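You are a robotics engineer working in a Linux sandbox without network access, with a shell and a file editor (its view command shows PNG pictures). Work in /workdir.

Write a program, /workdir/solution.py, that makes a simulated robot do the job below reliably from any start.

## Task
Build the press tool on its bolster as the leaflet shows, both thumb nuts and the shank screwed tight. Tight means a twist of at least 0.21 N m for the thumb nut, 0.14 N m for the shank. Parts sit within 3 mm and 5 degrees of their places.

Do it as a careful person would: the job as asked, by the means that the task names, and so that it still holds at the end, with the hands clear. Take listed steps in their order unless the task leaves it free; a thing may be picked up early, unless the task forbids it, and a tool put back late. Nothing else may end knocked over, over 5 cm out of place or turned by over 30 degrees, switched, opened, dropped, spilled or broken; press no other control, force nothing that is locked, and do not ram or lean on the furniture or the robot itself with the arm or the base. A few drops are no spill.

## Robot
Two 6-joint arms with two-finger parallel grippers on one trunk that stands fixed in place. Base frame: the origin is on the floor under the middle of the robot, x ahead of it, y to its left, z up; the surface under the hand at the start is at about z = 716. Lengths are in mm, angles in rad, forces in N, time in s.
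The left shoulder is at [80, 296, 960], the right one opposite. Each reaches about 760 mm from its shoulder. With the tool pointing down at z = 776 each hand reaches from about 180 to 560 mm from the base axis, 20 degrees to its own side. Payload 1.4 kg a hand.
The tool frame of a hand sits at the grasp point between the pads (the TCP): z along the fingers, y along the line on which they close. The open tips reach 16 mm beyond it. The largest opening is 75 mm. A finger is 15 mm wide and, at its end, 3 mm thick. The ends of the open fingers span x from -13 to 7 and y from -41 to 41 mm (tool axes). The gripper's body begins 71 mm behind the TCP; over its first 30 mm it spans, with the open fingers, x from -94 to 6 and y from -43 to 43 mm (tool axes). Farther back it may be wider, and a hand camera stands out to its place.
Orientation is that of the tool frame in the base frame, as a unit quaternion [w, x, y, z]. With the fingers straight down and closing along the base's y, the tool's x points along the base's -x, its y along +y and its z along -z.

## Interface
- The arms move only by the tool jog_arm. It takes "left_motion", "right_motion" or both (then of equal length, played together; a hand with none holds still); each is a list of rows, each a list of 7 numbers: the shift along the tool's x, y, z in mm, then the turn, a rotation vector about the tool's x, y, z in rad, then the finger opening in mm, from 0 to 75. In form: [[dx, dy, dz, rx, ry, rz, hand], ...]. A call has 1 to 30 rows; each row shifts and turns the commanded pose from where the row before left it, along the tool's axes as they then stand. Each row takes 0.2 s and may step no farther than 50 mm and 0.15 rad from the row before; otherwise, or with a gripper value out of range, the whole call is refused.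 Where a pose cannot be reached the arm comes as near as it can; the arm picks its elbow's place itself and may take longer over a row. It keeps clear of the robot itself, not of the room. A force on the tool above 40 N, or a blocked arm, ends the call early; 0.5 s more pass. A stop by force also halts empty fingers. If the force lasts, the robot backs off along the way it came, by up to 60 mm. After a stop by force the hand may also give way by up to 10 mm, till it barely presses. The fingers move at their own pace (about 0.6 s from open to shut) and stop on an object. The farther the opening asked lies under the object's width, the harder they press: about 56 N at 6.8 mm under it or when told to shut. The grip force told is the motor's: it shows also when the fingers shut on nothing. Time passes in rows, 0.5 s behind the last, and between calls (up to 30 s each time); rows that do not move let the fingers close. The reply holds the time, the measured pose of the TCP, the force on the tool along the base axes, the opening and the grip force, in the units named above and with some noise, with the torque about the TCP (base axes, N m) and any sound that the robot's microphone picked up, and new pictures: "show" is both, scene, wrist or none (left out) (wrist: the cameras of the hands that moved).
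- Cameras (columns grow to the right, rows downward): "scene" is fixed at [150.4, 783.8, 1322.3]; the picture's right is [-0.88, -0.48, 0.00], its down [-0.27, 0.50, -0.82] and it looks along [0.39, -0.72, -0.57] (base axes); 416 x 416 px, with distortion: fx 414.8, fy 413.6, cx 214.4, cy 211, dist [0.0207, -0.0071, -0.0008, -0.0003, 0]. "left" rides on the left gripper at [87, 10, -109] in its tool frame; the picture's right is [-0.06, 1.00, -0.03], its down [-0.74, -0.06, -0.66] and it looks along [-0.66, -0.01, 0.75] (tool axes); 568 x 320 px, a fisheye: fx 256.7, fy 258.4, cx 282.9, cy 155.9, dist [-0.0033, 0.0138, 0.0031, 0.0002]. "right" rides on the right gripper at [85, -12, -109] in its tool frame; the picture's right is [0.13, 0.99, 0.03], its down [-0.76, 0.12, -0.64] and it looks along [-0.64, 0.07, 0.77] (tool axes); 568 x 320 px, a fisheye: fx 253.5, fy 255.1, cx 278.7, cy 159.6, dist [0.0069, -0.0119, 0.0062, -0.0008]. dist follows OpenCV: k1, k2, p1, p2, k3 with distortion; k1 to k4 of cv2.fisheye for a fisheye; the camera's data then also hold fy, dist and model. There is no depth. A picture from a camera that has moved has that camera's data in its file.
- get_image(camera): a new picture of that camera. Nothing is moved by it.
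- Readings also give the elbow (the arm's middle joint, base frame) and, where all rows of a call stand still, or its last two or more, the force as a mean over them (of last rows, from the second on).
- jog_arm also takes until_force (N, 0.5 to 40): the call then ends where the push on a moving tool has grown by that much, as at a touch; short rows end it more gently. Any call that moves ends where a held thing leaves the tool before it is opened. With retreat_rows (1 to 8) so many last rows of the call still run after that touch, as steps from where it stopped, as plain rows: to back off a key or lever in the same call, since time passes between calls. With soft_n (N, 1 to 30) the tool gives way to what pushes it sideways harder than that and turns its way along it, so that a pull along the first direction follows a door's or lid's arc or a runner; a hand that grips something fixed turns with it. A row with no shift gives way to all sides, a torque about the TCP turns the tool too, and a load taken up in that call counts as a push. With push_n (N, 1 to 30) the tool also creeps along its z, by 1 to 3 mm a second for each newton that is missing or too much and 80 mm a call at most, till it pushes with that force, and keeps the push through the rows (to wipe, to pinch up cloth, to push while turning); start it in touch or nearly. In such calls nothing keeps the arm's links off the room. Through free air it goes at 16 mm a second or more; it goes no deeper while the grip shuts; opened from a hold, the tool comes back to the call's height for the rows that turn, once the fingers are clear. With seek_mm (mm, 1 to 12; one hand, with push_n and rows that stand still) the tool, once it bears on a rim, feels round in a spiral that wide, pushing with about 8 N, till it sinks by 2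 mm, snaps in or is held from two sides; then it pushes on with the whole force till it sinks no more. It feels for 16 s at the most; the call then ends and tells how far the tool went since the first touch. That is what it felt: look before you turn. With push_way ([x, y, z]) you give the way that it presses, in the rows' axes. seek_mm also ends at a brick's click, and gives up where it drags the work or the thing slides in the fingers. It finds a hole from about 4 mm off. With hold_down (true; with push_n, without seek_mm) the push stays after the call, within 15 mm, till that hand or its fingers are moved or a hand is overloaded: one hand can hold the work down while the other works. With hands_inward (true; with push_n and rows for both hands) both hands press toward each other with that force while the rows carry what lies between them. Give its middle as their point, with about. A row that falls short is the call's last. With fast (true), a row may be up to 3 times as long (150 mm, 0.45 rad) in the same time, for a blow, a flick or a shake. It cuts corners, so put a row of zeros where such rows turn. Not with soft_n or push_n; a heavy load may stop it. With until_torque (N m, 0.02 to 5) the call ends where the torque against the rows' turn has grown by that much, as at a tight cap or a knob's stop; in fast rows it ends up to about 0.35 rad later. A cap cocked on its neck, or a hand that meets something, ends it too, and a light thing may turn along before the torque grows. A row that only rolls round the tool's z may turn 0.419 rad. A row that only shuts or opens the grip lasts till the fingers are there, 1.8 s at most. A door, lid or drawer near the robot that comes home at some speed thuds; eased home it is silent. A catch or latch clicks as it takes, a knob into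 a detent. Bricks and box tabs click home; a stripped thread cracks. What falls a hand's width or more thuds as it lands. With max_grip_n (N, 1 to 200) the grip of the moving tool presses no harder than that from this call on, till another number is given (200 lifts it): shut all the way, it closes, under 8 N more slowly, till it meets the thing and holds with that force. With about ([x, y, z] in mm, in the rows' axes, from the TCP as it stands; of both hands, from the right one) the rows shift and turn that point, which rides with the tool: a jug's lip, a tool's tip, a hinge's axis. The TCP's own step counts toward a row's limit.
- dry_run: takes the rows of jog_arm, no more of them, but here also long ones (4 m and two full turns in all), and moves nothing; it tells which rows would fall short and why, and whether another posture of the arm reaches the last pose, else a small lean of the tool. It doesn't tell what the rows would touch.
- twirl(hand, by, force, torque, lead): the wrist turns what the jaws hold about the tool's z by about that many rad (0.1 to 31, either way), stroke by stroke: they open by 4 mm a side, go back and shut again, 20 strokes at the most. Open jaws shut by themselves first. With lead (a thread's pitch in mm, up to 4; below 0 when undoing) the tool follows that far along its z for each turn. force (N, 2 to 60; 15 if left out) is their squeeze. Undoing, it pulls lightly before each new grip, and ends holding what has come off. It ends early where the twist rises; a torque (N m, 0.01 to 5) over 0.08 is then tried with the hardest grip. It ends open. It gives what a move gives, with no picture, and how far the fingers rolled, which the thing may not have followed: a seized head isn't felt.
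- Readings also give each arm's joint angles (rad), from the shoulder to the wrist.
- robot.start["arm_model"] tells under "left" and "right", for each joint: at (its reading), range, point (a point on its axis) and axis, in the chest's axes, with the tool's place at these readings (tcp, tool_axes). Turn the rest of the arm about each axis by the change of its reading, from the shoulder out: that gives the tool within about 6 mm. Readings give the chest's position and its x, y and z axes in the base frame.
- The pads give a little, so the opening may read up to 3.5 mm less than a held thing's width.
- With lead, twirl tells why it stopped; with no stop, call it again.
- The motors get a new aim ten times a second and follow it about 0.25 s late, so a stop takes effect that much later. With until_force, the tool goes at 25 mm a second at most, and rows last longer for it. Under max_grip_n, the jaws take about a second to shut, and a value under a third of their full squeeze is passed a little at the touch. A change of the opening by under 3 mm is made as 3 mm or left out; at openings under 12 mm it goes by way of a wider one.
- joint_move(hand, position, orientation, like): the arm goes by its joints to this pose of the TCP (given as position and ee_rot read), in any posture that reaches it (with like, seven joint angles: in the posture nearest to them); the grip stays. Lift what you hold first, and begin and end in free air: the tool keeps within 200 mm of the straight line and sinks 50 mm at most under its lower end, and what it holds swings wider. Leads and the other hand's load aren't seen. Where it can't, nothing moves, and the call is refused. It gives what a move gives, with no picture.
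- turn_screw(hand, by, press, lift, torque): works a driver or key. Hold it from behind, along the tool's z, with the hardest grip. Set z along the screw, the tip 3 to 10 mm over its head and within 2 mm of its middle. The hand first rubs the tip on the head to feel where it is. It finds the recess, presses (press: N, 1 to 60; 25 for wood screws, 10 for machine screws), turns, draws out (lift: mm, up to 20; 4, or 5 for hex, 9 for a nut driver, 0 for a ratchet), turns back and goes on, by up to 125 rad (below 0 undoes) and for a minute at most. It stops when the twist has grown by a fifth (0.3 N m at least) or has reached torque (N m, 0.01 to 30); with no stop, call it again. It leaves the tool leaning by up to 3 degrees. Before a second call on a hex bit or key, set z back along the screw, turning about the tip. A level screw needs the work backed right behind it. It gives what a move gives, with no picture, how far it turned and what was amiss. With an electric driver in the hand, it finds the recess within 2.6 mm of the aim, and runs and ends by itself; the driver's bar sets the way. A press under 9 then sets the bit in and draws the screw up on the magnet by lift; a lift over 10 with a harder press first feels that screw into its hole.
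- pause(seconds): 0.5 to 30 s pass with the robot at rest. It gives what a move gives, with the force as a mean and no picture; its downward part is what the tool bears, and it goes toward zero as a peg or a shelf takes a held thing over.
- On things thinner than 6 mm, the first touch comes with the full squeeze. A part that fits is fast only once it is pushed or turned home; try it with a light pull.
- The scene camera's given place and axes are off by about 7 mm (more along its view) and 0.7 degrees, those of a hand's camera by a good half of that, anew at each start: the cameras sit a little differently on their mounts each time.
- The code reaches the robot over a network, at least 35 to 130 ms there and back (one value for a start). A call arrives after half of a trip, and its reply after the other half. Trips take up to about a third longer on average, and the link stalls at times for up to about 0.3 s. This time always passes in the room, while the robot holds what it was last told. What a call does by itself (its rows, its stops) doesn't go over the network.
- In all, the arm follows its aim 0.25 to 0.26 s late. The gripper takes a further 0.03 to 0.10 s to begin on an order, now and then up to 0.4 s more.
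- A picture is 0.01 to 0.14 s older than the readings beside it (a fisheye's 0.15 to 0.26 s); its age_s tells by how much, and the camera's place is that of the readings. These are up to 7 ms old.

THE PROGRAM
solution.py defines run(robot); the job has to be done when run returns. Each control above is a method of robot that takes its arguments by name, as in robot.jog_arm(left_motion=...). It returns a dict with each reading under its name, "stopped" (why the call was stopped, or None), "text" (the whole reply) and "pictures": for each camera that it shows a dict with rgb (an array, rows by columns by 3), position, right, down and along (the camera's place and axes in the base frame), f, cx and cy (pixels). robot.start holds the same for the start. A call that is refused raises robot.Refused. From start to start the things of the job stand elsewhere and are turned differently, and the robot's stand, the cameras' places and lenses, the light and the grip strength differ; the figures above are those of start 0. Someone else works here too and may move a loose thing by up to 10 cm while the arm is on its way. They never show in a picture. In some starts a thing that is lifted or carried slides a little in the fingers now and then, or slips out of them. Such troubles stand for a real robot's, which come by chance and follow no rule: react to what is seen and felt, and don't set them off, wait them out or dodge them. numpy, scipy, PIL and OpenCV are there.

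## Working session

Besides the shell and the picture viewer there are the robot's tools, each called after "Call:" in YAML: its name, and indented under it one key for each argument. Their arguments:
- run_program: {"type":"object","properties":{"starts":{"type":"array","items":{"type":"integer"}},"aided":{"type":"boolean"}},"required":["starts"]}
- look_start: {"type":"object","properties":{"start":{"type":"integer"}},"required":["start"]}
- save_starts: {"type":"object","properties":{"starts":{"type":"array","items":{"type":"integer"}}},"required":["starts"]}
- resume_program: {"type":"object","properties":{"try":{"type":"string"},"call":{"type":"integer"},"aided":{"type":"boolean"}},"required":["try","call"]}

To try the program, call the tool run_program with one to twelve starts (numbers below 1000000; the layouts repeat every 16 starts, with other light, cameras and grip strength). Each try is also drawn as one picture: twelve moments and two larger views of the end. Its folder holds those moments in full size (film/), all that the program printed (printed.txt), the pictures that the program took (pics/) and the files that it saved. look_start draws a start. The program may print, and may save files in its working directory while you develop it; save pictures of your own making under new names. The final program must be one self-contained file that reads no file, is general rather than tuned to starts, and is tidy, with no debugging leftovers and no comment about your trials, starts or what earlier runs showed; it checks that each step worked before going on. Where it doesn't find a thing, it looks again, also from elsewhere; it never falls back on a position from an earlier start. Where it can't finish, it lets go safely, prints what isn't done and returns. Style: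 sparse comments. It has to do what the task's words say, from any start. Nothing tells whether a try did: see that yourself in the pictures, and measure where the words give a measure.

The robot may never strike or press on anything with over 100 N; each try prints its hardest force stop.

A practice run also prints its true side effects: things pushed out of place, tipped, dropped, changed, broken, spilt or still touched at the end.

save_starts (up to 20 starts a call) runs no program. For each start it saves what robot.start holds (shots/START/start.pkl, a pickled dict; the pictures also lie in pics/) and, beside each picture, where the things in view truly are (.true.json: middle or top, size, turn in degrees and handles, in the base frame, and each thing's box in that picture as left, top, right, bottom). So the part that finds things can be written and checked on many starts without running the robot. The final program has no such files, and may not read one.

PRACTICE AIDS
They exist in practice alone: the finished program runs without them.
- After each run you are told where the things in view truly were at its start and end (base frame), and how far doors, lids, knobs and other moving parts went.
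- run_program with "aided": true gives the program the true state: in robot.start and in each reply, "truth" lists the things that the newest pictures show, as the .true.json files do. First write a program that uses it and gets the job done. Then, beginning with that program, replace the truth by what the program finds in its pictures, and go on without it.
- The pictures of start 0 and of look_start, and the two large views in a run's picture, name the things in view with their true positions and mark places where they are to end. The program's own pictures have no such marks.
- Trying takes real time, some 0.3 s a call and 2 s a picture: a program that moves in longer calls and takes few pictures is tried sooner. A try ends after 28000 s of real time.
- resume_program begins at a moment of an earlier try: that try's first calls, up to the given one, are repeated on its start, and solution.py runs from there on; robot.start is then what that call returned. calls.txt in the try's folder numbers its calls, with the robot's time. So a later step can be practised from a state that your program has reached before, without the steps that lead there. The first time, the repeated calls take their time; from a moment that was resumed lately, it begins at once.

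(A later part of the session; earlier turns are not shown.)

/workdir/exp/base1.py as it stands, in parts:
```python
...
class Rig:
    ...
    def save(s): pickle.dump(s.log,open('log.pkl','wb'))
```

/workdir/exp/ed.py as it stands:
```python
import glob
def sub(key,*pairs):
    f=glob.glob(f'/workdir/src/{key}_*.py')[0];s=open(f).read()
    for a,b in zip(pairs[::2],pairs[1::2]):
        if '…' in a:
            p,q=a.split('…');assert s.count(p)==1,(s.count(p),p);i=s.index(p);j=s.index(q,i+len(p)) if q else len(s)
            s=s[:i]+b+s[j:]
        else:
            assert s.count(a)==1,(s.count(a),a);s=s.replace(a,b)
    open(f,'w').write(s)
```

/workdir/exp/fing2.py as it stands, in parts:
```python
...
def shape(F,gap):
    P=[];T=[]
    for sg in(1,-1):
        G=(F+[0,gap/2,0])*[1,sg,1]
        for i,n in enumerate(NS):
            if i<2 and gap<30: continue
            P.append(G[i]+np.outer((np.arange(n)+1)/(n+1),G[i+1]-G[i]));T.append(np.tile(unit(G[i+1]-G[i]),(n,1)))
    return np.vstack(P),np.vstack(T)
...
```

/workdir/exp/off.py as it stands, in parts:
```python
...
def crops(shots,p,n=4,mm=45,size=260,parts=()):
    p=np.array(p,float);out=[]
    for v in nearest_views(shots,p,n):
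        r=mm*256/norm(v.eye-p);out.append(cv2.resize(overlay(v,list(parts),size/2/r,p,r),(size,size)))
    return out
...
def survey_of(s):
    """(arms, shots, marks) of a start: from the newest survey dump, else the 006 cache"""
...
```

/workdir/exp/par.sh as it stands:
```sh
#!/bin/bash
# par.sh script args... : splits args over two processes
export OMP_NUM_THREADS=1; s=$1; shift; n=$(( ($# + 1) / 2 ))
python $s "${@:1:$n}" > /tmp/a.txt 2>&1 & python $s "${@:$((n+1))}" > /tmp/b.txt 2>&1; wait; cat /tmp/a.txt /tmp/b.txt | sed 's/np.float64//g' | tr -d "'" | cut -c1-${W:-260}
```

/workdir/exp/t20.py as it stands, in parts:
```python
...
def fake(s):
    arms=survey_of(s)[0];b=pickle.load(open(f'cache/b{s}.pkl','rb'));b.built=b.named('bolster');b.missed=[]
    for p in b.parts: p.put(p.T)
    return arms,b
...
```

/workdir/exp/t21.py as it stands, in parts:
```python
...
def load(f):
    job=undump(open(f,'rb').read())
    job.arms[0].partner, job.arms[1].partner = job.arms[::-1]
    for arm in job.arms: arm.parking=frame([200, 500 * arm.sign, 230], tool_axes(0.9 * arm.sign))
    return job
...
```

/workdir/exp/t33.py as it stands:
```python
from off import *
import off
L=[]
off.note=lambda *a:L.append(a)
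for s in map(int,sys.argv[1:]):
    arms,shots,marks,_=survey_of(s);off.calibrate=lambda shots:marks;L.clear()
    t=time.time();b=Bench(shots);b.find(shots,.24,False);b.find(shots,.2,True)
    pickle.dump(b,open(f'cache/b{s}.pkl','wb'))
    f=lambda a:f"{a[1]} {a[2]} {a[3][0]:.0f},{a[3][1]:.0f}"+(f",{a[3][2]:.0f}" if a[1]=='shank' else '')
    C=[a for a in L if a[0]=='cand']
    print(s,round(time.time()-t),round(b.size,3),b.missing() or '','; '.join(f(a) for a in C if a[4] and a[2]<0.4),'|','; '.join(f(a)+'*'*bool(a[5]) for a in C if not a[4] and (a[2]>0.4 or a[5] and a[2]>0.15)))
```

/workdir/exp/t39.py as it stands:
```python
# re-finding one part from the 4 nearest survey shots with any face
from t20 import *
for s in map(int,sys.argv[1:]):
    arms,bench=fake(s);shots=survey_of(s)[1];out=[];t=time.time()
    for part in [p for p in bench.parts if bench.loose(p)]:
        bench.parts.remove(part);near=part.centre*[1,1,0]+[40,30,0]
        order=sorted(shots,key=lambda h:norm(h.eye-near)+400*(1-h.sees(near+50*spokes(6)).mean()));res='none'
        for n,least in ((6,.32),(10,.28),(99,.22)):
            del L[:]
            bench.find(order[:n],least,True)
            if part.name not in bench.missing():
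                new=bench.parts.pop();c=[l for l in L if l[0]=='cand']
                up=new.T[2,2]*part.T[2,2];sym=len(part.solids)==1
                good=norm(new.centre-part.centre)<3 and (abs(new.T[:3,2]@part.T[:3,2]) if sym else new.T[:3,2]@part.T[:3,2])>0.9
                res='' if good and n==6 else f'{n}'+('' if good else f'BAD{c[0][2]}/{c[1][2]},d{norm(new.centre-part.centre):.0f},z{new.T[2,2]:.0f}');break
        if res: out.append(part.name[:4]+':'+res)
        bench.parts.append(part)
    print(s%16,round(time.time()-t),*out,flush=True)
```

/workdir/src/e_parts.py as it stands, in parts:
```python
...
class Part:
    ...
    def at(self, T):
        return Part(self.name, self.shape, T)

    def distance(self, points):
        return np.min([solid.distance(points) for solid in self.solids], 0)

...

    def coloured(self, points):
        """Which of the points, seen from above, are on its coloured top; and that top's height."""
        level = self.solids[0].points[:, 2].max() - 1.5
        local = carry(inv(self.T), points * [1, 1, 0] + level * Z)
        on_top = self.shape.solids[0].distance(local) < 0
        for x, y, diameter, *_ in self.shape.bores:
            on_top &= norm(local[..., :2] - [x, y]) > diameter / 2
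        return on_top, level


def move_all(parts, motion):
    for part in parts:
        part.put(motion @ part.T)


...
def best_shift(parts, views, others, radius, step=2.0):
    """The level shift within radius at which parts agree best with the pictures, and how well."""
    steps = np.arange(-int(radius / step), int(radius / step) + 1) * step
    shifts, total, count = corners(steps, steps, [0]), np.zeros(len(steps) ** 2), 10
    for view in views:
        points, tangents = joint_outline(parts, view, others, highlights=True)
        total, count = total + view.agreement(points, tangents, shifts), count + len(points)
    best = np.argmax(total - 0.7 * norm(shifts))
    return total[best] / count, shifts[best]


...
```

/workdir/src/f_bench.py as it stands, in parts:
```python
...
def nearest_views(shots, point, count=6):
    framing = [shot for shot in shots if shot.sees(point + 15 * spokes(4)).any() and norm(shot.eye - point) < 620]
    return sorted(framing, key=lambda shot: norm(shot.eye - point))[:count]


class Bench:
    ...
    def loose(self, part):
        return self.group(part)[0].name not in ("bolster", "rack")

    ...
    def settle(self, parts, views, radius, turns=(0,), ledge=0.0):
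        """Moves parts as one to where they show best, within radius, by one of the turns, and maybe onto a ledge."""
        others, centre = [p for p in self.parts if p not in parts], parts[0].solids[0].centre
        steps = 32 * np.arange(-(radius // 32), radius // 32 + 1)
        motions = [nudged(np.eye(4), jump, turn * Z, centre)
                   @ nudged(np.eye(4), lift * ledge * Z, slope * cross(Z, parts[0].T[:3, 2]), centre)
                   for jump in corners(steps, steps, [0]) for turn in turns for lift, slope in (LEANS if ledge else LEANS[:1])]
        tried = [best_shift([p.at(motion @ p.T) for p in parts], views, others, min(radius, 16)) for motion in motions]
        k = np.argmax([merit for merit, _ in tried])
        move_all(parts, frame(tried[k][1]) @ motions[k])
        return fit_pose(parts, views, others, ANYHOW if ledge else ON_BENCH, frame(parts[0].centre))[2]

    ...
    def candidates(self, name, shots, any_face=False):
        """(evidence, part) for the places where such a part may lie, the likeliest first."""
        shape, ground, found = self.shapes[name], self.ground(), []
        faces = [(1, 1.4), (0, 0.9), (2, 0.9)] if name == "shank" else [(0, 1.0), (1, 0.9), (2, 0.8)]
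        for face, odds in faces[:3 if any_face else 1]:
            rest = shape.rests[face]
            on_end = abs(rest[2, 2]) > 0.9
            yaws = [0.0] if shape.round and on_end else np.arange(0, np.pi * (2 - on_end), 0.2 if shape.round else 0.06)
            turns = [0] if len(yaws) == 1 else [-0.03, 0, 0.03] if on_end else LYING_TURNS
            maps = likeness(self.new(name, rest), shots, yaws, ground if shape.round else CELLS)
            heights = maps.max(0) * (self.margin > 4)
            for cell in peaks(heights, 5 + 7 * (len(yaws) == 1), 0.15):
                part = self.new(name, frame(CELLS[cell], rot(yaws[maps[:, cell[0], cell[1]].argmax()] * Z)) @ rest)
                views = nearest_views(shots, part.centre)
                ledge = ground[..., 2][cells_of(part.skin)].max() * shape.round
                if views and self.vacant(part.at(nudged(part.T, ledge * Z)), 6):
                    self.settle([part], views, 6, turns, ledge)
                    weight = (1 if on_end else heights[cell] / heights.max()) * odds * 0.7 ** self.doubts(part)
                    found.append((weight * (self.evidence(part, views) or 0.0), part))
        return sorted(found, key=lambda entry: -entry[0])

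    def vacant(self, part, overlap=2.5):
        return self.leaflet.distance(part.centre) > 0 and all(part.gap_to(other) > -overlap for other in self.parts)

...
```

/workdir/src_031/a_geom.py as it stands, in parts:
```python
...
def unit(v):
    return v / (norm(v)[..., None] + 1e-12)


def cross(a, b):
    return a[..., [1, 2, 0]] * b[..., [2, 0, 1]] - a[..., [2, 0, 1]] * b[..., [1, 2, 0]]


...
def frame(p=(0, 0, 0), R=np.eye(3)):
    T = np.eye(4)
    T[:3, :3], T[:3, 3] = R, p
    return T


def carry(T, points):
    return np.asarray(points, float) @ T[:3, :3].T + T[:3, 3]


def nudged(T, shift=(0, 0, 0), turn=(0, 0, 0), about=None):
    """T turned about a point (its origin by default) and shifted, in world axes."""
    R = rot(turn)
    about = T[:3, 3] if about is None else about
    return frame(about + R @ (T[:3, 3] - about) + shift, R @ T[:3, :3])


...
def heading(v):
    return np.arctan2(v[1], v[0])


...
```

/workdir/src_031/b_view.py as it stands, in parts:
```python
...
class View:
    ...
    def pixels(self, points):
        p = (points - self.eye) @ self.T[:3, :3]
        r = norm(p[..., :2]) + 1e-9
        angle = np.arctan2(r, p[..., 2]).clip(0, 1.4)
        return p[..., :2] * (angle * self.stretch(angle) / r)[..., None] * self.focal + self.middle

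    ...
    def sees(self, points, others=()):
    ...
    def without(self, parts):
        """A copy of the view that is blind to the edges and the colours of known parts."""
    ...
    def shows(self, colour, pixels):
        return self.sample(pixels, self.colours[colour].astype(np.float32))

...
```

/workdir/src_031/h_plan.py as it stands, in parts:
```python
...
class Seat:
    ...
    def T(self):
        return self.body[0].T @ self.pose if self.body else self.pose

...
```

View /workdir/pics/v1.png

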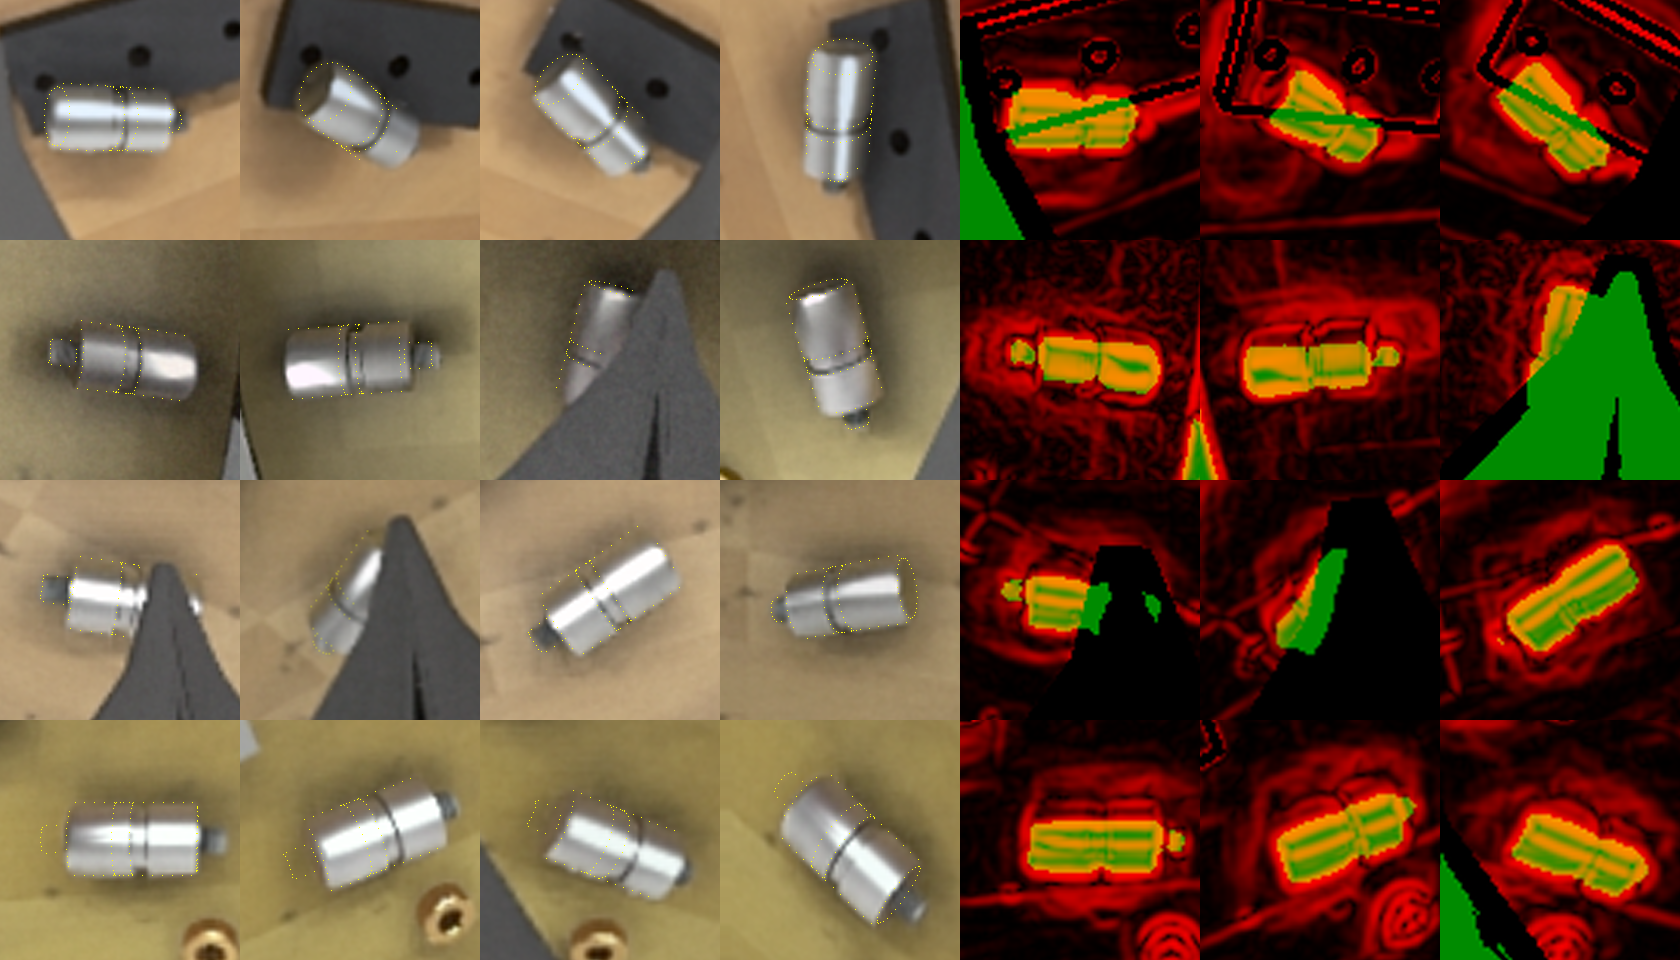

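```bash
cd /workdir && cp src_031/e_parts.py src/e_parts.py && cat src/i_hand.py
```

```text
# ---------------------------------------------------------------- handling a part

SLIPS = corners(np.arange(-8, 8.1), [0], np.arange(-7, 7.1))
AIMS = corners(*[np.arange(-4, 4.1, 0.2)] * 2, [0]).reshape(41, 41, 3)
WIGGLE = np.array([12, 20, 16, 22, 22, 18]) * 1e-3
STEEL = 77e-6  # N / mm^3


class Lost(Trouble):
    """A part is not where it was thought to be."""

    def __init__(self, part):
        super().__init__(f"the {part.name} is not where it was")
        self.part = part


class Hold:
    """A part in an arm's fingers. It may slide and pitch between the pads, so both cameras watch it."""

    def __init__(self, bench, arm):
        self.bench, self.arm, self.part = bench, arm, arm.held
        self.spin = np.eye(4)

    def track(self, shots, hint=0.0):
        """Finds the part between the pads; hint is how much lower than thought a touch suggests it to be."""
        part, others = self.part, [p for p in self.bench.parts if p is not self.part]
        tool, G = shots[0].tool, self.arm.grasp
        part.put(tool @ frame(G[:3, 3] * [1, 0, 1], tool_axes(0, np.arctan2(-G[0, 2], -G[2, 2])).T))
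        down = -tool[2, :3] * [1, 0, 1]
        slips = SLIPS + (hint / 2 * down).round()
        surprises = slips - 0.75 * np.outer((slips @ down).clip(*sorted((0, hint))), down)
        pad, shifts = tool @ frame(PAD), slips @ tool[:3, :3].T
        lever = norm(carry(inv(pad), part.skin)[:, ::2]).max()
        pitches = np.arange(-int(0.4 * lever), int(0.4 * lever) + 1) / lever
        turns = [nudged(np.eye(4), turn=pitch * tool[:3, 1], about=pad[:3, 3]) for pitch in pitches]
        depth = 1.0 if shots[1:] else 0.01
        odds = -np.log1p(norm(surprises / [1, 1, depth ** 3]) ** 2) - 1.5 * np.log1p((pitches[:, None] / 0.02) ** 2)
        for shot, lines in zip(shots, (part.rims, part.outline)):
            points, tangents = lines(shot, others)
            plain = shot.without_edges([p.outline(shot, self.bench.parts) for p in others if p.gap_to(part) < 40])
            odds += [plain.agreement(carry(T, points), tangents @ T[:3, :3].T, shifts) for T in turns]
            odds -= len(points) * (0.015 * norm(surprises) + 0.008 * lever * abs(pitches)[:, None])
        i, j = np.unravel_index(odds.argmax(), odds.shape)
        part.put(frame(shifts[j]) @ turns[i] @ part.T)
        spread = [0.2 + 0.5 * depth, 0.3, 0.7 * depth, 0.004, (0.1 + 0.6 * depth) / lever, 0.008 * (not part.shape.round)]
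        fit = fit_pose([part], shots, others, spread, pad, (2, 1.5, 1.2))
        self.arm.grasp = inv(tool) @ part.T
        note("  track", slips[j, ::2], round(pitches[i] * 1e3), fit[0][:6] * [1, 1, 1, 1e3, 1e3, 1e3], fit[2])

    def check(self):
        if self.arm.slipped:
            raise Trouble(f"the {self.part.name} slipped from the fingers")

    def foot(self, seat):
        """Where the part is against its seat."""
        return (self.arm.pose @ self.arm.grasp)[:3, 3] - seat.T[:3, 3]

    def height(self, seat):
        """How far the part's highest end is above its seat."""
        ends = np.outer([-1, 1], np.max(self.part.shape.bores[:, 0], initial=0) * X)
        return carry(inv(seat.T) @ self.arm.pose @ self.arm.grasp, ends)[:, 2].max()

    def tool(self, seat, shift):
        return nudged(seat.T @ self.spin, shift) @ inv(self.arm.grasp)

    def sight(self, seat, hint=0.0):
        self.check()
        shots = watch(self.bench, self.arm, seat.body)
        self.track(shots, hint)
        note("  SIGHT", self.foot(seat), offset(seat.T @ self.spin, self.arm.pose @ self.arm.grasp)[3:] * 1e3)
        dump("sight", (shots, self.bench.parts, self.part, seat))

    def put(self, stop):
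        arm, seat = self.arm, stop.seat
        foot, top = self.foot(seat), max(seat.mouths, default=0)
        engaged = norm(foot[:2]) < 3.5 and foot[2] < top - 1.5
        wanted = inv(seat.T) @ arm.pose if engaged else stop.tool
        across = (wanted @ arm.grasp)[:3, 1]
        self.spin = frame(R=rot((heading(across) - np.pi / 2 if self.part.shape.round else np.pi * (across[1] < 0)) * Z))
        if not engaged:
            withdraw(arm, 30)
            travel(self.bench, arm, self.tool(seat, (top + 14) * Z))
            look(self.bench, arm)
        self.check()
        if seat.mouths:
            post = lookout(self.bench, arm.partner, self.part, [arm.q, arm.postures(self.tool(seat, 0 * Z))])
            if post is not None:
                arm.partner.opening = 0
                travel(self.bench, arm.partner, post)
                look(self.bench, arm.partner)
            self.insert(seat, stop.lift)
            self.part.put(nudged(seat.T, max(0, self.foot(seat)[2]) * (stop.lift == 0) * Z))
        else:
            arm.reach(self.tool(seat, 4 * Z), (3, 3, 2.5))
            self.lower(seat, 0, seat.force)
            self.part.put(nudged(seat.T, self.foot(seat) * [1, 1, 0]))
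        self.check()
        release(arm, min(stop.opening, arm.gap + 12))

    def insert(self, seat, goal):
        """Brings the part down to a height over its seat, backing off and starting afresh where it jams."""
        self.sight(seat)
        for force, back in [(6, 0), (12, 0), (18, 3), (18, 3), (18, max(seat.mouths) + 8)] * 2:
            for mouth in seat.mouths:
                if self.height(seat) > mouth - 1.5:
                    self.enter(seat, mouth)
            height = self.lower(seat, goal, min(force, seat.force))
            if height > goal + 1.2:
                self.sight(seat, min((height - level for level in (0, *seat.mouths)), key=abs).clip(-7, 7))
            if self.height(seat) < goal + (1.2 if force < seat.force else 2.4):
                return
            if back:
                withdraw(self.arm, back if back < 8 else back - height)
        raise Trouble(f"the {self.part.name} jams")

    def enter(self, seat, mouth):
        """Pecks at the likeliest spot that is left until the part drops into the opening."""
        odds = (1 + norm(AIMS / 0.8) ** 2) ** -2
        for attempt in range(12):
            aim = AIMS.reshape(-1, 3)[blur(odds, 2.5).argmax()]
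            self.arm.reach(self.tool(seat, aim + mouth * Z), (2, 2, 2), above=6, tries=4)
            self.sight(seat)
            self.arm.reach(self.tool(seat, aim + mouth * Z), (0.5, 0.5, 3.5), above=5.5, tries=4,
                           turn=0.03 if self.part.shape.round else 0.004)
            self.arm.dip(self.foot(seat)[2] - mouth, 2.5)
            foot = self.foot(seat) - mouth * Z
            self.sight(seat, max(foot[2], 0))
            if -2 < self.height(seat) - mouth < -0.5:
                self.lower(seat, mouth - 4, 4)
                self.sight(seat)
            note("PECK", self.part.name, attempt, aim[:2], foot, self.foot(seat)[:2], self.height(seat) - mouth)
            if self.height(seat) < mouth - 2:
                return
            odds *= 1 - 0.6 * np.exp(-(norm(AIMS - foot * [1, 1, 0]) / 0.9) ** 2)
        raise Trouble(f"the {self.part.name} does not go in")

    def lower(self, seat, goal, most):
        """Guides the part down to a height over its seat, pressing and wiggling where it sticks."""
        arm, force = self.arm, 0.0
        height = self.foot(seat)[2]
        while height > goal:
            path = arm.line(self.tool(seat, height * Z), self.tool(seat, max(goal - 2, height - (8 if force else 20)) * Z), 2.5)
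            way = np.tanh((path[-1] - arm.solve(self.tool(seat, height * Z))) / 0.003)
            path += path[-1:] * (1 if not force else 14 if seat.stir else 5)
            beats = np.arange(len(path))[::-1, None] * (force > 0)
            stir = np.sin(2.6 * (beats // 2) + [0, np.pi / 2, 0]) * [1, 1, 0] * (beats > 1) * (force / 2 + 2)
            push = (stir - force / 2 * Z if seat.stir else -force * Z) @ arm.rates()[:3] / STIFFNESS
            push = push / max(1, abs(push).max() / 0.3) + WIGGLE * np.sin(beats * [1.6, 1.9, 1.4, 1.5, 1.3, 1.7])
            arm.send([q + arm.lead(q, way) + extra for q, extra in zip(path, push)])
            before, height = height, self.foot(seat)[2]
            note("  lower", force, self.foot(seat), offset(seat.T @ self.spin, arm.pose @ arm.grasp)[3:] * 1e3, felt(arm)[0])
            if before - height < (1.5 if force else 4):
                if force >= most or force and height < goal + 1.2:
                    break
                force = min(force + 6, most)
        return height


def look(bench, arm, slack=1.0):
    """A registered picture; it is taken again if the arm seems to have crept."""
    for _ in range(2):
        shot = arm.shoot()
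        if arm.held:
            arm.held.put(shot.tool @ arm.grasp)
        if norm(bench.register(shot, slack).wobble / WOBBLE) < 8:
            break
        note("!! again", shot.wobble / WOBBLE)
        arm.send([], 3)
    if arm.held:
        arm.held.put(shot.tool @ arm.grasp)
    return shot


def watch(bench, arm, body):
    """Pictures of a body of parts, lined up with its first, from an arm and from the other unless that is parked."""
    shots = [look(bench, viewer, 1.5) for viewer in [arm] + [arm.partner] * (not arm.partner.parked)]
    base, whole = body[0], bench.group(body[0])
    shares = [bench.align(shot, whole, 1.5 * WOBBLE) for shot in shots]
    if max(shares) < 0.45 and bench.settle(whole, shots, 16) < 0.4:
        raise Lost(whole[0])
    if base is not whole[0]:
        before = base.T
        fit = fit_pose([base], shots, bench.parts, [0.7, 0.7, 0.3, 0.002, 0.002, 0.008])
        move_all([p for p in whole if p.centre[2] > before[2, 3] - 1 and p is not base], base.T @ inv(before))
        note("  base", fit[0][:6] * [1, 1, 1, 1e3, 1e3, 1e3], fit[2])
    return [shot for shot in shots if bench.align(shot, [base], WOBBLE) > 0.45 or shot.arm is arm]


def height_left(bench, arm, part, seat, least=-1.0):
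    """Looks how far a part that was let go still stands above its seat; least is how clearly it has to show."""
    expected = (part.T - seat.T)[2, 3]
    shots = watch(bench, arm, seat.body)
    plains = [shot.without_edges([p.outline(shot, bench.parts) for p in seat.body if p is not part]) for shot in shots]
    heights = np.arange(-2, max(seat.mouths) + 1.5, 0.5)
    merits = -2.5 * np.log1p(((heights - expected) / 1.5) ** 2)
    for (k, height), view in itertools.product(enumerate(heights), plains):
        part.put(nudged(seat.T, height * Z))
        merits[k] += view.agreement(*part.rims(view, bench.parts), np.zeros((1, 3)))[0]
        merits[k] += 15 * part.tint(view, bench.parts) * (part.colour not in ("grey", "gold"))
    height = heights[merits.argmax()]
    part.put(nudged(seat.T, height * Z))
    fit = fit_pose([part], shots, bench.parts, [0.5, 0.5, 0.5, 0.004, 0.004, 0.006], reaches=(2, 1.5, 1.2))
    note("SEEN", part.name, expected, height, max(merits), max(merits[abs(heights - height) > 2.5]), best_shift([part], plains, bench.parts, 0.5, 0.5)[0], offset(seat.T, part.T)[:3], fit[2])
    dump("seen", (shots, bench.parts, part, seat))
    if best_shift([part], plains, bench.parts, 0.5, 0.5)[0] < least:
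        raise Lost(part)
    return (part.T - seat.T)[2, 3]


def travel(bench, arm, T):
    arm.bias[:] = 0
    arm.follow(route(bench, arm, arm.solve(T)))
    arm.sync()


def park(bench, arm):
    if not arm.parked:
        travel(bench, arm, arm.parking)


def make_room(bench, arm):
    """Parks the other arm; this one goes first if it is in the way."""
    try:
        park(bench, arm.partner)
    except Trouble:
        arm.partner.sync()
        park(bench, arm)
        park(bench, arm.partner)


def withdraw(arm, height):
    arm.follow([raised(arm, arm.q, arm.pose[2, 3] + z) for z in np.linspace(0, height, int(height / 7) + 2)[1:]], 1)


def release(arm, opening):
    covered = arm.held.skin[:, 2].max() - carry(arm.pose, TIP * Z)[2] if arm.held else 30
    arm.load = 0.0
    arm.ease()
    arm.grip(opening)
    arm.held, arm.grasp = None, np.eye(4)
    withdraw(arm, 14 + max(0, covered))


def confirm(bench, part, shot):
    """Updates a part's place from a close picture, or raises Lost."""
    before, (radius, least) = part.T, (4, 0.08) if part.shape.round else (12, 0.35)
    if len(shot.knots) < 5:
        bench.align(shot, bench.group(part), [2, 2, 1.5, 0, 0, 0])
    share = bench.settle(bench.group(part), [shot], radius)
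    evidence = bench.evidence(part, [shot])
    note("  confirm", offset(before, part.T)[[0, 1, 5]] * [1, 1, 1e3], share, evidence)
    dump("confirm", (shot, bench.parts, part))
    if evidence is not None and min(evidence, share - 0.2) < least * 0.5 ** bench.doubts(part):
        raise Lost(part)


def pick(bench, stop):
    arm, part = stop.arm, stop.part
    part.put(stop.seat.T)
    hover = (14 + max(0, part.solids[0].points[:, 2].max() - carry(part.T @ stop.tool, TIP * Z)[2])) * Z
    make_room(bench, arm)
    arm.opening = stop.opening
    travel(bench, arm, nudged(part.T @ stop.tool, hover))
    confirm(bench, part, look(bench, arm))
    T = part.T @ stop.tool
    arm.reach(nudged(T, hover - 4 * Z), (2.5, 2.5, 5), tries=3, turn=0.03)
    arm.follow(arm.line(nudged(T, hover - 4 * Z), nudged(T, 5 * Z), 6))
    arm.reach(T, (1.4, 1.4, 1.0), turn=0.03)
    arm.grip(0)
    note("GRIP", part.name, arm.gap - part.shape.width, offset(T, arm.pose)[:3])
    if not part.shape.width - 2.5 < arm.gap < (span(part.shape, stop.tool) + 1.2 if stop.square else 75):
        release(arm, max(arm.gap + 8, stop.opening))
        raise Lost(part)
    shot = look(bench, arm)
    if not stop.square:
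        bench.settle([part], [shot], 8, np.linspace(-0.6, 0.6, 25))
    arm.held, arm.grasp, arm.load = part, inv(shot.tool) @ part.T, STEEL * part.shape.volume
    if stop.square:
        Hold(bench, arm).track([shot])
    dump("grip", (shot, bench.parts, part))
```

```bash
cd /workdir && cat src/k_job.py
```

```text
# ---------------------------------------------------------------- the job

# Tool poses of the left hand for the survey: x, y, z, yaw, tilt, side lean. The right hand mirrors them.
SURVEY = [(250, 420, 165, 0.3, -0.5, 0), (260, 230, 165, -0.2, -0.5, 0.15), (270, 40, 155, -0.1, -0.45, -0.1),
          (390, 0, 155, -1.4, -0.05, 0.1), (470, 70, 155, 0.4, 0, -0.1), (400, 170, 180, -0.4, -0.2, 0),
          (390, 330, 155, 0.9, -0.2, 0.2), (270, 560, 160, 1.0, -0.3, 0), (380, 480, 165, 0, -0.2, -0.1),
          (480, 520, 160, 0.7, 0.2, 0), (510, 400, 155, -0.7, -0.05, 0), (520, 220, 155, 0.1, 0.1, 0.1),
          (470, 50, 160, -0.5, 0.15, 0), (380, 120, 160, 0.8, 0, 0)]

# The leaflet's steps: the plate that gives the place, places along it, levels of the seat and of the openings,
# free slide, push, whether to stir, and the thread (length, pitch, twist in N m) that takes it on from there.
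Thread = namedtuple("Thread", "length pitch twist")
Step = namedtuple("Step", "name base places level mouths slack force stir thread", defaults=[False, None])
STEPS = [Step("dowel", "bolster", (-DOWEL_X, DOWEL_X), 4, [22], 0, 18),
         Step("die plate", "bolster", (0,), 22, [62], 0, 18),
         Step("spacer", "bolster", (-DOWEL_X, DOWEL_X), 36, [62], 12, 12),
         Step("stripper plate", "bolster", (0,), 46, [62], 0, 18),
         Step("pillar", "bolster", (-PILLAR_X, PILLAR_X), 4, [22], 0, 18),
         Step("spring", "bolster", (-PILLAR_X, PILLAR_X), 22, [104], 20, 6),
         Step("bush", "bolster", (-PILLAR_X, PILLAR_X), 66, [104], 15, 18),
         Step("punch plate", "bolster", (0,), 72, [104, 88], 0, 18),
         Step("thin punch", "punch plate", (-PUNCH_X, PUNCH_X), -24, [14], 0, 12, True),
         Step("thick punch", "punch plate", (0,), -24, [14], 0, 12, True),
         Step("head plate", "punch plate", (0,), 24, [48], 0, 18),
         Step("thumb nut", "punch plate", (-DOWEL_X, DOWEL_X), 43.5, [48], 0, 6, thread=Thread(7.5, 1.25, 0.21)),
         Step("shank", "head plate", (0,), 8, [12], 0, 6, thread=Thread(6, 1.5, 0.14))]


class Builder:
    def __init__(self, robot):
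        self.arms = [Arm(robot, side) for side in ("left", "right")]
        self.arms[0].partner, self.arms[1].partner = self.arms[::-1]
        self.bench, self.stop, self.snags = None, None, 0
        self.tasks = []
        for step in STEPS:
            self.tasks += [("fit", step, x) for x in step.places]
            self.tasks += [("tighten", step, x) for x in step.places[::-1] + step.places[1:] if step.thread]

    @property
    def holder(self):
        return next((arm for arm in self.arms if arm.held), None)

    def survey_poses(self, arm, turn=0.0):
        poses = [frame([x, arm.sign * y, z], tool_axes(arm.sign * yaw + turn, tilt, arm.sign * side))
                 for x, y, z, yaw, tilt, side in SURVEY]
        return [T for T in poses if arm.leeway(arm.postures(T)) > 0.03]

    def survey(self):
        """Calibrates both arms and finds the parts."""
        def visit(arm, T, rest):
            try:
                arm.follow([arm.solve(T)], rest)
            except Trouble:
                arm.sync()

        visit(self.arms[1], self.arms[1].parking, 0)
        shots = []
        for arm in self.arms:
            taken, fingers = [], []
            for n, T in enumerate(self.survey_poses(arm)):
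                arm.opening = 0
                visit(arm, T, 2)
                taken.append((arm.picture(), arm, arm.q, arm.command - arm.q, 0))
                if n in (1, 5):
                    fingers.append((taken[-1][0], 0))
                    for gap in (75, 35):
                        arm.grip(gap)
                        fingers.append((arm.picture(), arm.gap))
            visit(arm, arm.parking, 0)
            arm.fit_mount(fingers)
            shots += [Shot(*state) for state in taken]
        self.bench = Bench(shots)
        for least, any_face in ((0.24, False), (0.2, True)):
            self.bench.find(shots, least, any_face)
        self.search("bolster")
        self.bench.built = self.bench.named("bolster")
        note("SURVEY", self.bench.size, self.bench.missing())
        dump("survey", (self, shots))

    def posts(self, near, turn=0.0):
        """(arm, pose) for the free poses of the survey, those with the best view of a place first."""
        def cost(post):
            arm, spots = post[0], carry(inv(post[1]), near + 50 * spokes(6))
            rays = carry(inv(arm.mount), spots)
            hidden = np.any([solid.hides(arm.mount[:3, 3], spots) for solid in arm.hand(0)], 0)
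            return np.mean(norm(rays) + 400 * (hidden | (abs(rays[:, :2]) > rays[:, 2:] * [1.4, 0.6]).any(1)))

        free = [(arm, T) for arm in self.arms if not arm.held for T in self.survey_poses(arm, turn)
                if clearance(self.bench, arm, T, 0) > 12]
        return sorted(free, key=cost)

    def tour(self, posts):
        shots = []
        for arm, T in sorted(posts, key=lambda post: (post[0].parked, post[0].side)):
            make_room(self.bench, arm)
            arm.opening = 0
            try:
                travel(self.bench, arm, T)
                shots.append(look(self.bench, arm))
            except Trouble:
                arm.sync()
        return shots

    def search(self, name):
        """If such a part is missing, looks for it: near where it was last, then all over, then from other sides."""
        bench, shots = self.bench, []
        near = bench.missed[-1].centre * [1, 1, 0] if bench.missed else 450 * X
        for turn, first, last, least in ((0, 0, 4, 0.32), (0, 4, 10, 0.28), (0, 10, None, 0.22), (0.6, 0, None, 0.14)):
            if name in bench.missing():
                shots += self.tour(self.posts(near, turn)[first:last])
                for _, part in bench.candidates(name, [shot.without(bench.parts) for shot in shots], any_face=True)[:1]:
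                    shots += self.tour(self.posts(part.centre, -0.5)[:3])
                bench.find(shots, least, any_face=True)
                note("SEARCH", name, near, len(shots), [(p.centre, p.T[2, 2]) for p in bench.named(name)])
                dump("search", (shots, bench))
        if name in bench.missing():
            raise Failure(f"a {name} is nowhere to be seen")

    def shoved(self, group):
        """Looks whether the rack or the bolster was moved with all that it carries, and follows it."""
        before = group[0].T
        shots = self.tour(self.posts(group[0].centre)[:4])
        if self.bench.settle(group, shots, 112) > 0.55 and norm((group[0].T - before)[:3, 3]) > 3:
            return True
        move_all(group, before @ inv(group[0].T))
        return False

    def move(self, part, goal):
        """Moves the part one leg toward its goal, or what is in its way aside."""
        bench = self.bench
        if not self.holder:
            note("PLAN", part.name, part.centre)
            stops = next(filter(None, next_moves(bench, self.arms, part, goal)), None)
            if not stops:
                raise Failure(f"no hand can bring the {part.name} to its place")
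            self.stop, self.snags = stops[1], 0
            pick(bench, stops[0])
        arm = self.holder
        if self.stop.square:
            onward = arm.held.name == part.name and self.snags < 2
            stops = plan(bench, self.arms, arm.held, goal) if onward else plan_aside(bench, self.arms, arm.held)
            self.stop = stops[1] if stops else self.stop
        Hold(bench, arm).put(self.stop)
        if self.stop.seat is goal:
            height_left(bench, arm, self.stop.part, goal)

    def fit(self, step, goal):
        """Works on bringing a part into its seat; True once it has been seen there."""
        bench = self.bench
        self.search(step.name)
        part = min(set(bench.named(step.name)) - set(bench.built), key=lambda p: norm((p.T - goal.T)[:3, 3]))
        if self.holder or not goal.holds(part):
            self.move(part, goal)
            return False
        if step.thread:
            # One nut alone would tip the head plate, so the first stops just short of it.
            last = all(p in bench.built or p is part for p in bench.named(step.name))
            Screwing(bench, self.arms, part, goal, step.thread).run_down(-0.4 if last else 0.3)
        elif part.shape.round:
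            part.put(goal.T)
        bench.built.append(part)
        return True

    def tighten(self, step, goal):
        part = min(self.bench.named(step.name), key=lambda p: norm((p.T - goal.T)[:3, 3]))
        Screwing(self.bench, self.arms, part, goal, step.thread).tighten()
        return True

    def recover(self, setback):
        """Frees the hands after a setback, and sees to a part that has gone astray."""
        bench = self.bench
        self.snags += 1
        for arm in self.arms:
            if not arm.synced:
                arm.send([], 4)
                arm.sync()
            if arm.slipped:
                part, seat = arm.held, self.stop.seat
                part.put(arm.pose @ arm.grasp)
                release(arm, part.shape.width + 9)
                if seat.mouths and norm((part.T - seat.T)[:2, 3]) < 12:
                    height_left(bench, arm, part, seat, 0.2)
                else:
                    bench.forget(part)
            elif not arm.held and arm.opening == 0 and arm.gap > 3:
                release(arm, arm.gap + 12)
        if isinstance(setback, Lost):
            part = setback.part
            if (bench.loose(part) or not self.shoved(bench.group(part))) and part not in bench.built:
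                bench.forget(part)
        if self.holder:
            make_room(bench, self.holder)

    def persist(self, action):
        """Repeats an action until it tells that it is done."""
        setback = None
        for _ in range(14):
            try:
                if setback:
                    self.recover(setback)
                    setback = None
                if action():
                    return
            except (Trouble, ValueError, cv2.error) as trouble:
                note("TROUBLE", trouble, "" if isinstance(trouble, Trouble) else traceback.format_exc())
                print(f"Trying again: {trouble}.")
                setback = trouble
        raise Failure("too many tries came to nothing")

    def build(self):
        while self.tasks:
            action, step, x = self.tasks[0]
            dump("state_" + action + "_" + step.name, self)
            self.persist(partial(getattr(self, action), step, self.seat(step, x)))
            self.tasks.pop(0)
        dump("state_end", self)

    def seat(self, step, x):
        size, body = self.bench.size, sorted(self.bench.built, key=lambda p: p.name != step.base)
        mouths = [(mouth - step.level) * size for mouth in step.mouths]
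        return Seat(frame(np.array([x, 0, step.level]) * size), body, mouths, step.slack, step.force, step.stir)

    def retire(self):
        """Lets go of what is held, on the bench if it can, and takes the hands away."""
        with suppress(Trouble):
            self.recover(None)
            if self.holder:
                stops = self.stop.square and plan_aside(self.bench, self.arms, self.holder.held)
                Hold(self.bench, self.holder).put(stops[1] if stops else self.stop)
        for arm in self.arms * 2:
            with suppress(Trouble):
                if arm.held:
                    release(arm, arm.gap + 12)
                park(self.bench, arm)


def run(robot):
    builder = Builder(robot)
    try:
        builder.survey()
        builder.build()
        print("The press tool is built and screwed tight.")
    except (Failure, Trouble, robot.Refused) as reason:
        left = dict.fromkeys(f"{action} {step.name}" for action, step, _ in builder.tasks)
        print(f"Stopped: {reason}. Not done: {', '.join(left)}.")
    if builder.bench:
        builder.retire()
```

```bash
cd /workdir/exp && export OMP_NUM_THREADS=1 && cat > x.py <<'E'
from ed import sub
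sub('e','''    def coloured(self, points):''','''    def stripe(self, view, others, shifts):
        """How far its colour runs along its axis and stops at its ends, for each shift."""
        points = carry(self.T, np.outer(np.arange(-10, self.shape.height + 10, 0.7), Z))
        beyond = self.distance(points) > 0
        seen = view.sees(points, [s for p in others if p is not self for s in p.solids])
        weights = seen * np.where(beyond, -1.0 * view.sees(points, self.solids), 1)
        return (view.shows(self.cue, view.pixels(points + shifts[:, None])) - 0.5) @ weights

    def coloured(self, points):''',
'''count + len(points)
    best =''','''count + len(points)
        total += sum(part.stripe(view, others, shifts) for part in parts if part.lying and part.colour == "grey")
    best =''')
sub('f','''        k = np.argmax([merit for merit, _ in tried])
        move_all(parts, frame(tried[k][1]) @ motions[k])
''','''        ranked = [frame(tried[k][1]) @ motions[k] for k in np.argsort([-merit for merit, _ in tried])]
        move_all(parts, next((m for m in ranked if not ledge or self.vacant(parts[0].at(m @ parts[0].T))), ranked[0]))
''')
E
python x.py; cat > t46.py <<'E'
from t20 import *
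np.set_printoptions(precision=2);rows=[]
for s in map(int,sys.argv[1:]):
    arms,b=fake(s);b.parts=[p for p in b.parts if not p.shape.round or not b.loose(p)]
    sh=survey_of(s)[1];shots=[h.without(b.parts) for h in sh]
    C=b.candidates('shank',shots);e,p=C[0];views=nearest_views(shots,p.centre)
    q=p.at(nudged(p.T,turn=np.pi*unit(cross(cross(Z,p.T[:3,2]),p.T[:3,2])),about=p.solids[0].centre))
    print(s%16,round(e,2),round(C[1][0],2),p.centre,round(heading(p.T[:3,2]),2),round(p.T[2,2],2),b.vacant(p),'flip',round(best_shift([p],views,b.parts,3,1)[0],2),round(best_shift([q],views,b.parts,6,1)[0],2))
    np.save(f'/tmp/c{s%16}.npy',np.hstack(crops(views,p.centre,2,40,200,[p])))
E
./par.sh t46.py 96 97 98 3 100 5 102 7 104 9 10 11 108 109 110 111; python -c "
import numpy as np,cv2
cv2.imwrite('../pics/v1.png',np.vstack([np.hstack([np.load(f'/tmp/c{4*i+j}.npy') for j in range(4)]) for i in range(4)]))"
```

```text
0 0.93 0.41 [421.31 261.67  11.57] 2.97 -0.0 True flip 0.67 0.58
1 0.96 0.46 [307.69  19.69  12.04] -1.48 0.0 True flip 0.69 0.57
2 0.98 0.4 [ 378.6  -100.18   12.04] 1.61 -0.0 True flip 0.7 0.56
3 0.82 0.45 [612.67 320.89  11.99] 3.05 0.0 True flip 0.59 0.44
4 1.03 0.5 [552.8  344.68  11.85] -0.86 0.0 True flip 0.73 0.52
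5 0.98 0.5 [549.25  -5.48  12.  ] 1.97 0.0 True flip 0.71 0.55
6 0.94 0.45 [594.78 178.86  12.36] -1.6 -0.0 True flip 0.67 0.48
7 0.94 0.55 [397.85 108.09  12.21] -1.15 0.0 True flip 0.67 0.53
8 0.91 0.52 [577.26 -63.46  23.57] -2.02 0.01 True flip 0.66 0.55
9 1.08 0.51 [354.06  25.87  11.97] -0.3 -0.01 True flip 0.77 0.55
10 0.93 0.47 [311.34 -41.66  11.98] 3.13 -0.0 True flip 0.66 0.48
11 0.86 0.41 [371.9  109.02  12.3 ] -2.92 -0.0 True flip 0.61 0.57
12 0.99 0.22 [424.57 424.18  12.03] -1.85 -0.0 True flip 0.71 0.47
13 0.96 0.45 [584.98 116.13  12.18] -2.16 -0.0 True flip 0.68 0.55
14 1.07 0.5 [377.04 330.02  12.09] -0.47 0.0 True flip 0.76 0.55
15 0.99 0.53 [472.02 318.21  12.17] 1.18 0.02 True flip 0.72 0.52
```

View /workdir/pics/v1.png

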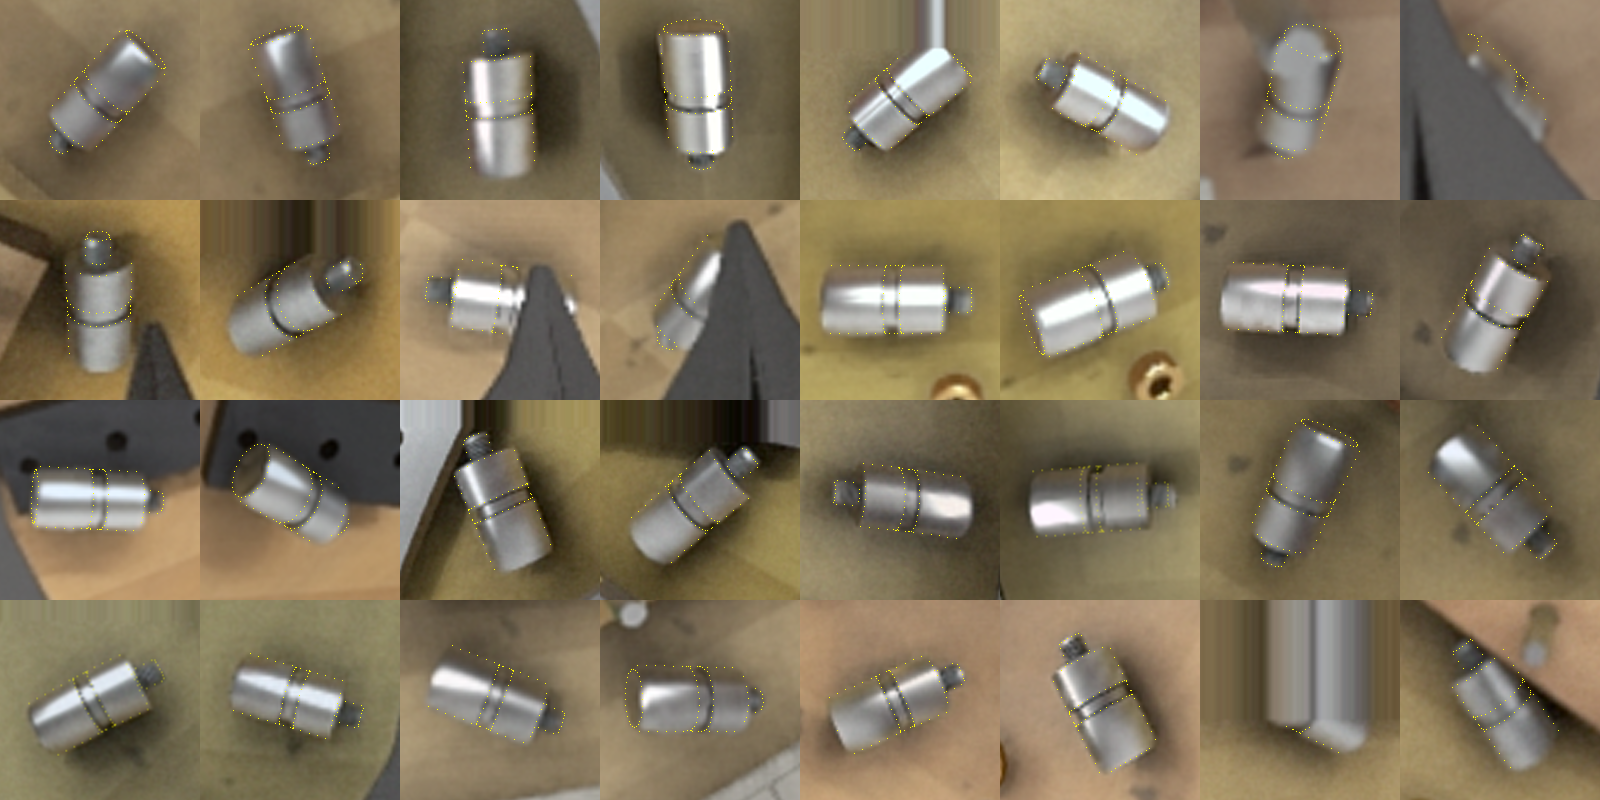

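```bash
cd /workdir/exp && export OMP_NUM_THREADS=1 && cat > x.py <<'E'
from ed import sub
sub('e','''        weights = seen * np.where(beyond, -1.0 * view.sees(points, self.solids), 1)
        return (view.shows(self.cue, view.pixels(points + shifts[:, None])) - 0.5) @ weights
''','''        seen &= ~beyond | view.sees(points, self.solids)
        return (abs(view.shows(self.colour, view.pixels(points + shifts[:, None])) - beyond) - 0.7) @ seen
''')
sub('f','''        faces = [(1, 1.4), (0, 0.9), (2, 0.9)] if name == "shank" else [(0, 1.0), (1, 0.9), (2, 0.8)]
        for face, odds in faces[:3 if any_face else 1]:
''','''        for face, odds in zip((1, 0, 2) if name == "shank" else (0, 1, 2), (1.0, 0.9, 0.8)[:3 if any_face else 1]):
''')
E
python x.py; time ./par.sh t33.py 96 97 98 3 100 5 102 7 104 9 10 11 108 109 110 111; time ./par.sh t39.py 102 7 10 110 104 11
```

```text
96 19 0.933   | head plate 0.24 326,-246*; shank 0.19 784,661,12*
97 20 0.971   | thin punch 0.41 494,213; bush 0.34 249,39*; spacer 0.25 171,533*; spacer 0.24 257,266*; shank 0.18 143,359,12*; thumb nut 0.16 878,611*
98 20 0.971   | 
3 19 0.967   | thin punch 0.43 330,407
100 21 0.955   | thin punch 0.43 600,24; shank 0.31 812,644,12*; thumb nut 0.18 686,271*; shank 0.18 694,267,12*
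5 19 0.967   | head plate 0.28 338,-190*; thin punch 0.44 601,164; spacer 0.31 283,150*; shank 0.25 496,-697,12*; shank 0.24 520,-695,12*; shank 0.23 433,-697,12*; thumb nut 0.2 519,-694*; shank 0.16 566,-694,12*
102 21 0.997   | 
7 18 0.985   | shank 0.24 537,-694,12*; shank 0.22 419,-699,12*
104 21 0.974  bush 0.38 476,586; bush 0.37 631,268 | head plate 0.34 409,-25*; thin punch 0.47 369,466
9 20 0.971   | head plate 0.16 687,-640*
10 19 0.966   | thin punch 0.45 536,111; bush 0.23 358,-114*; thumb nut 0.2 654,-205*; thumb nut 0.16 691,61*
11 18 0.992   | spacer 0.3 312,117*; shank 0.16 575,-682,12*
108 20 0.97   | 
109 21 0.982   | bush 0.31 432,55*
110 20 0.975   | shank 0.21 757,-698,12*
111 22 0.952  thin punch 0.39 247,199; thick punch 0.38 183,283; thin punch 0.31 467,576 | head plate 0.48 258,76*; bush 0.29 270,-20*; spacer 0.28 204,584*
6 32 shan:6BAD0.45/0.38,d417,z0
7 33 shan:6BAD0.45/0.42,d249,z-0 thin:10
10 32
14 31
8 41 thin:99
11 33
real	2m42.432s
user	5m17.160s
sys	0m1.343s

real	1m45.671s
user	3m21.224s
sys	0m0.967s
```

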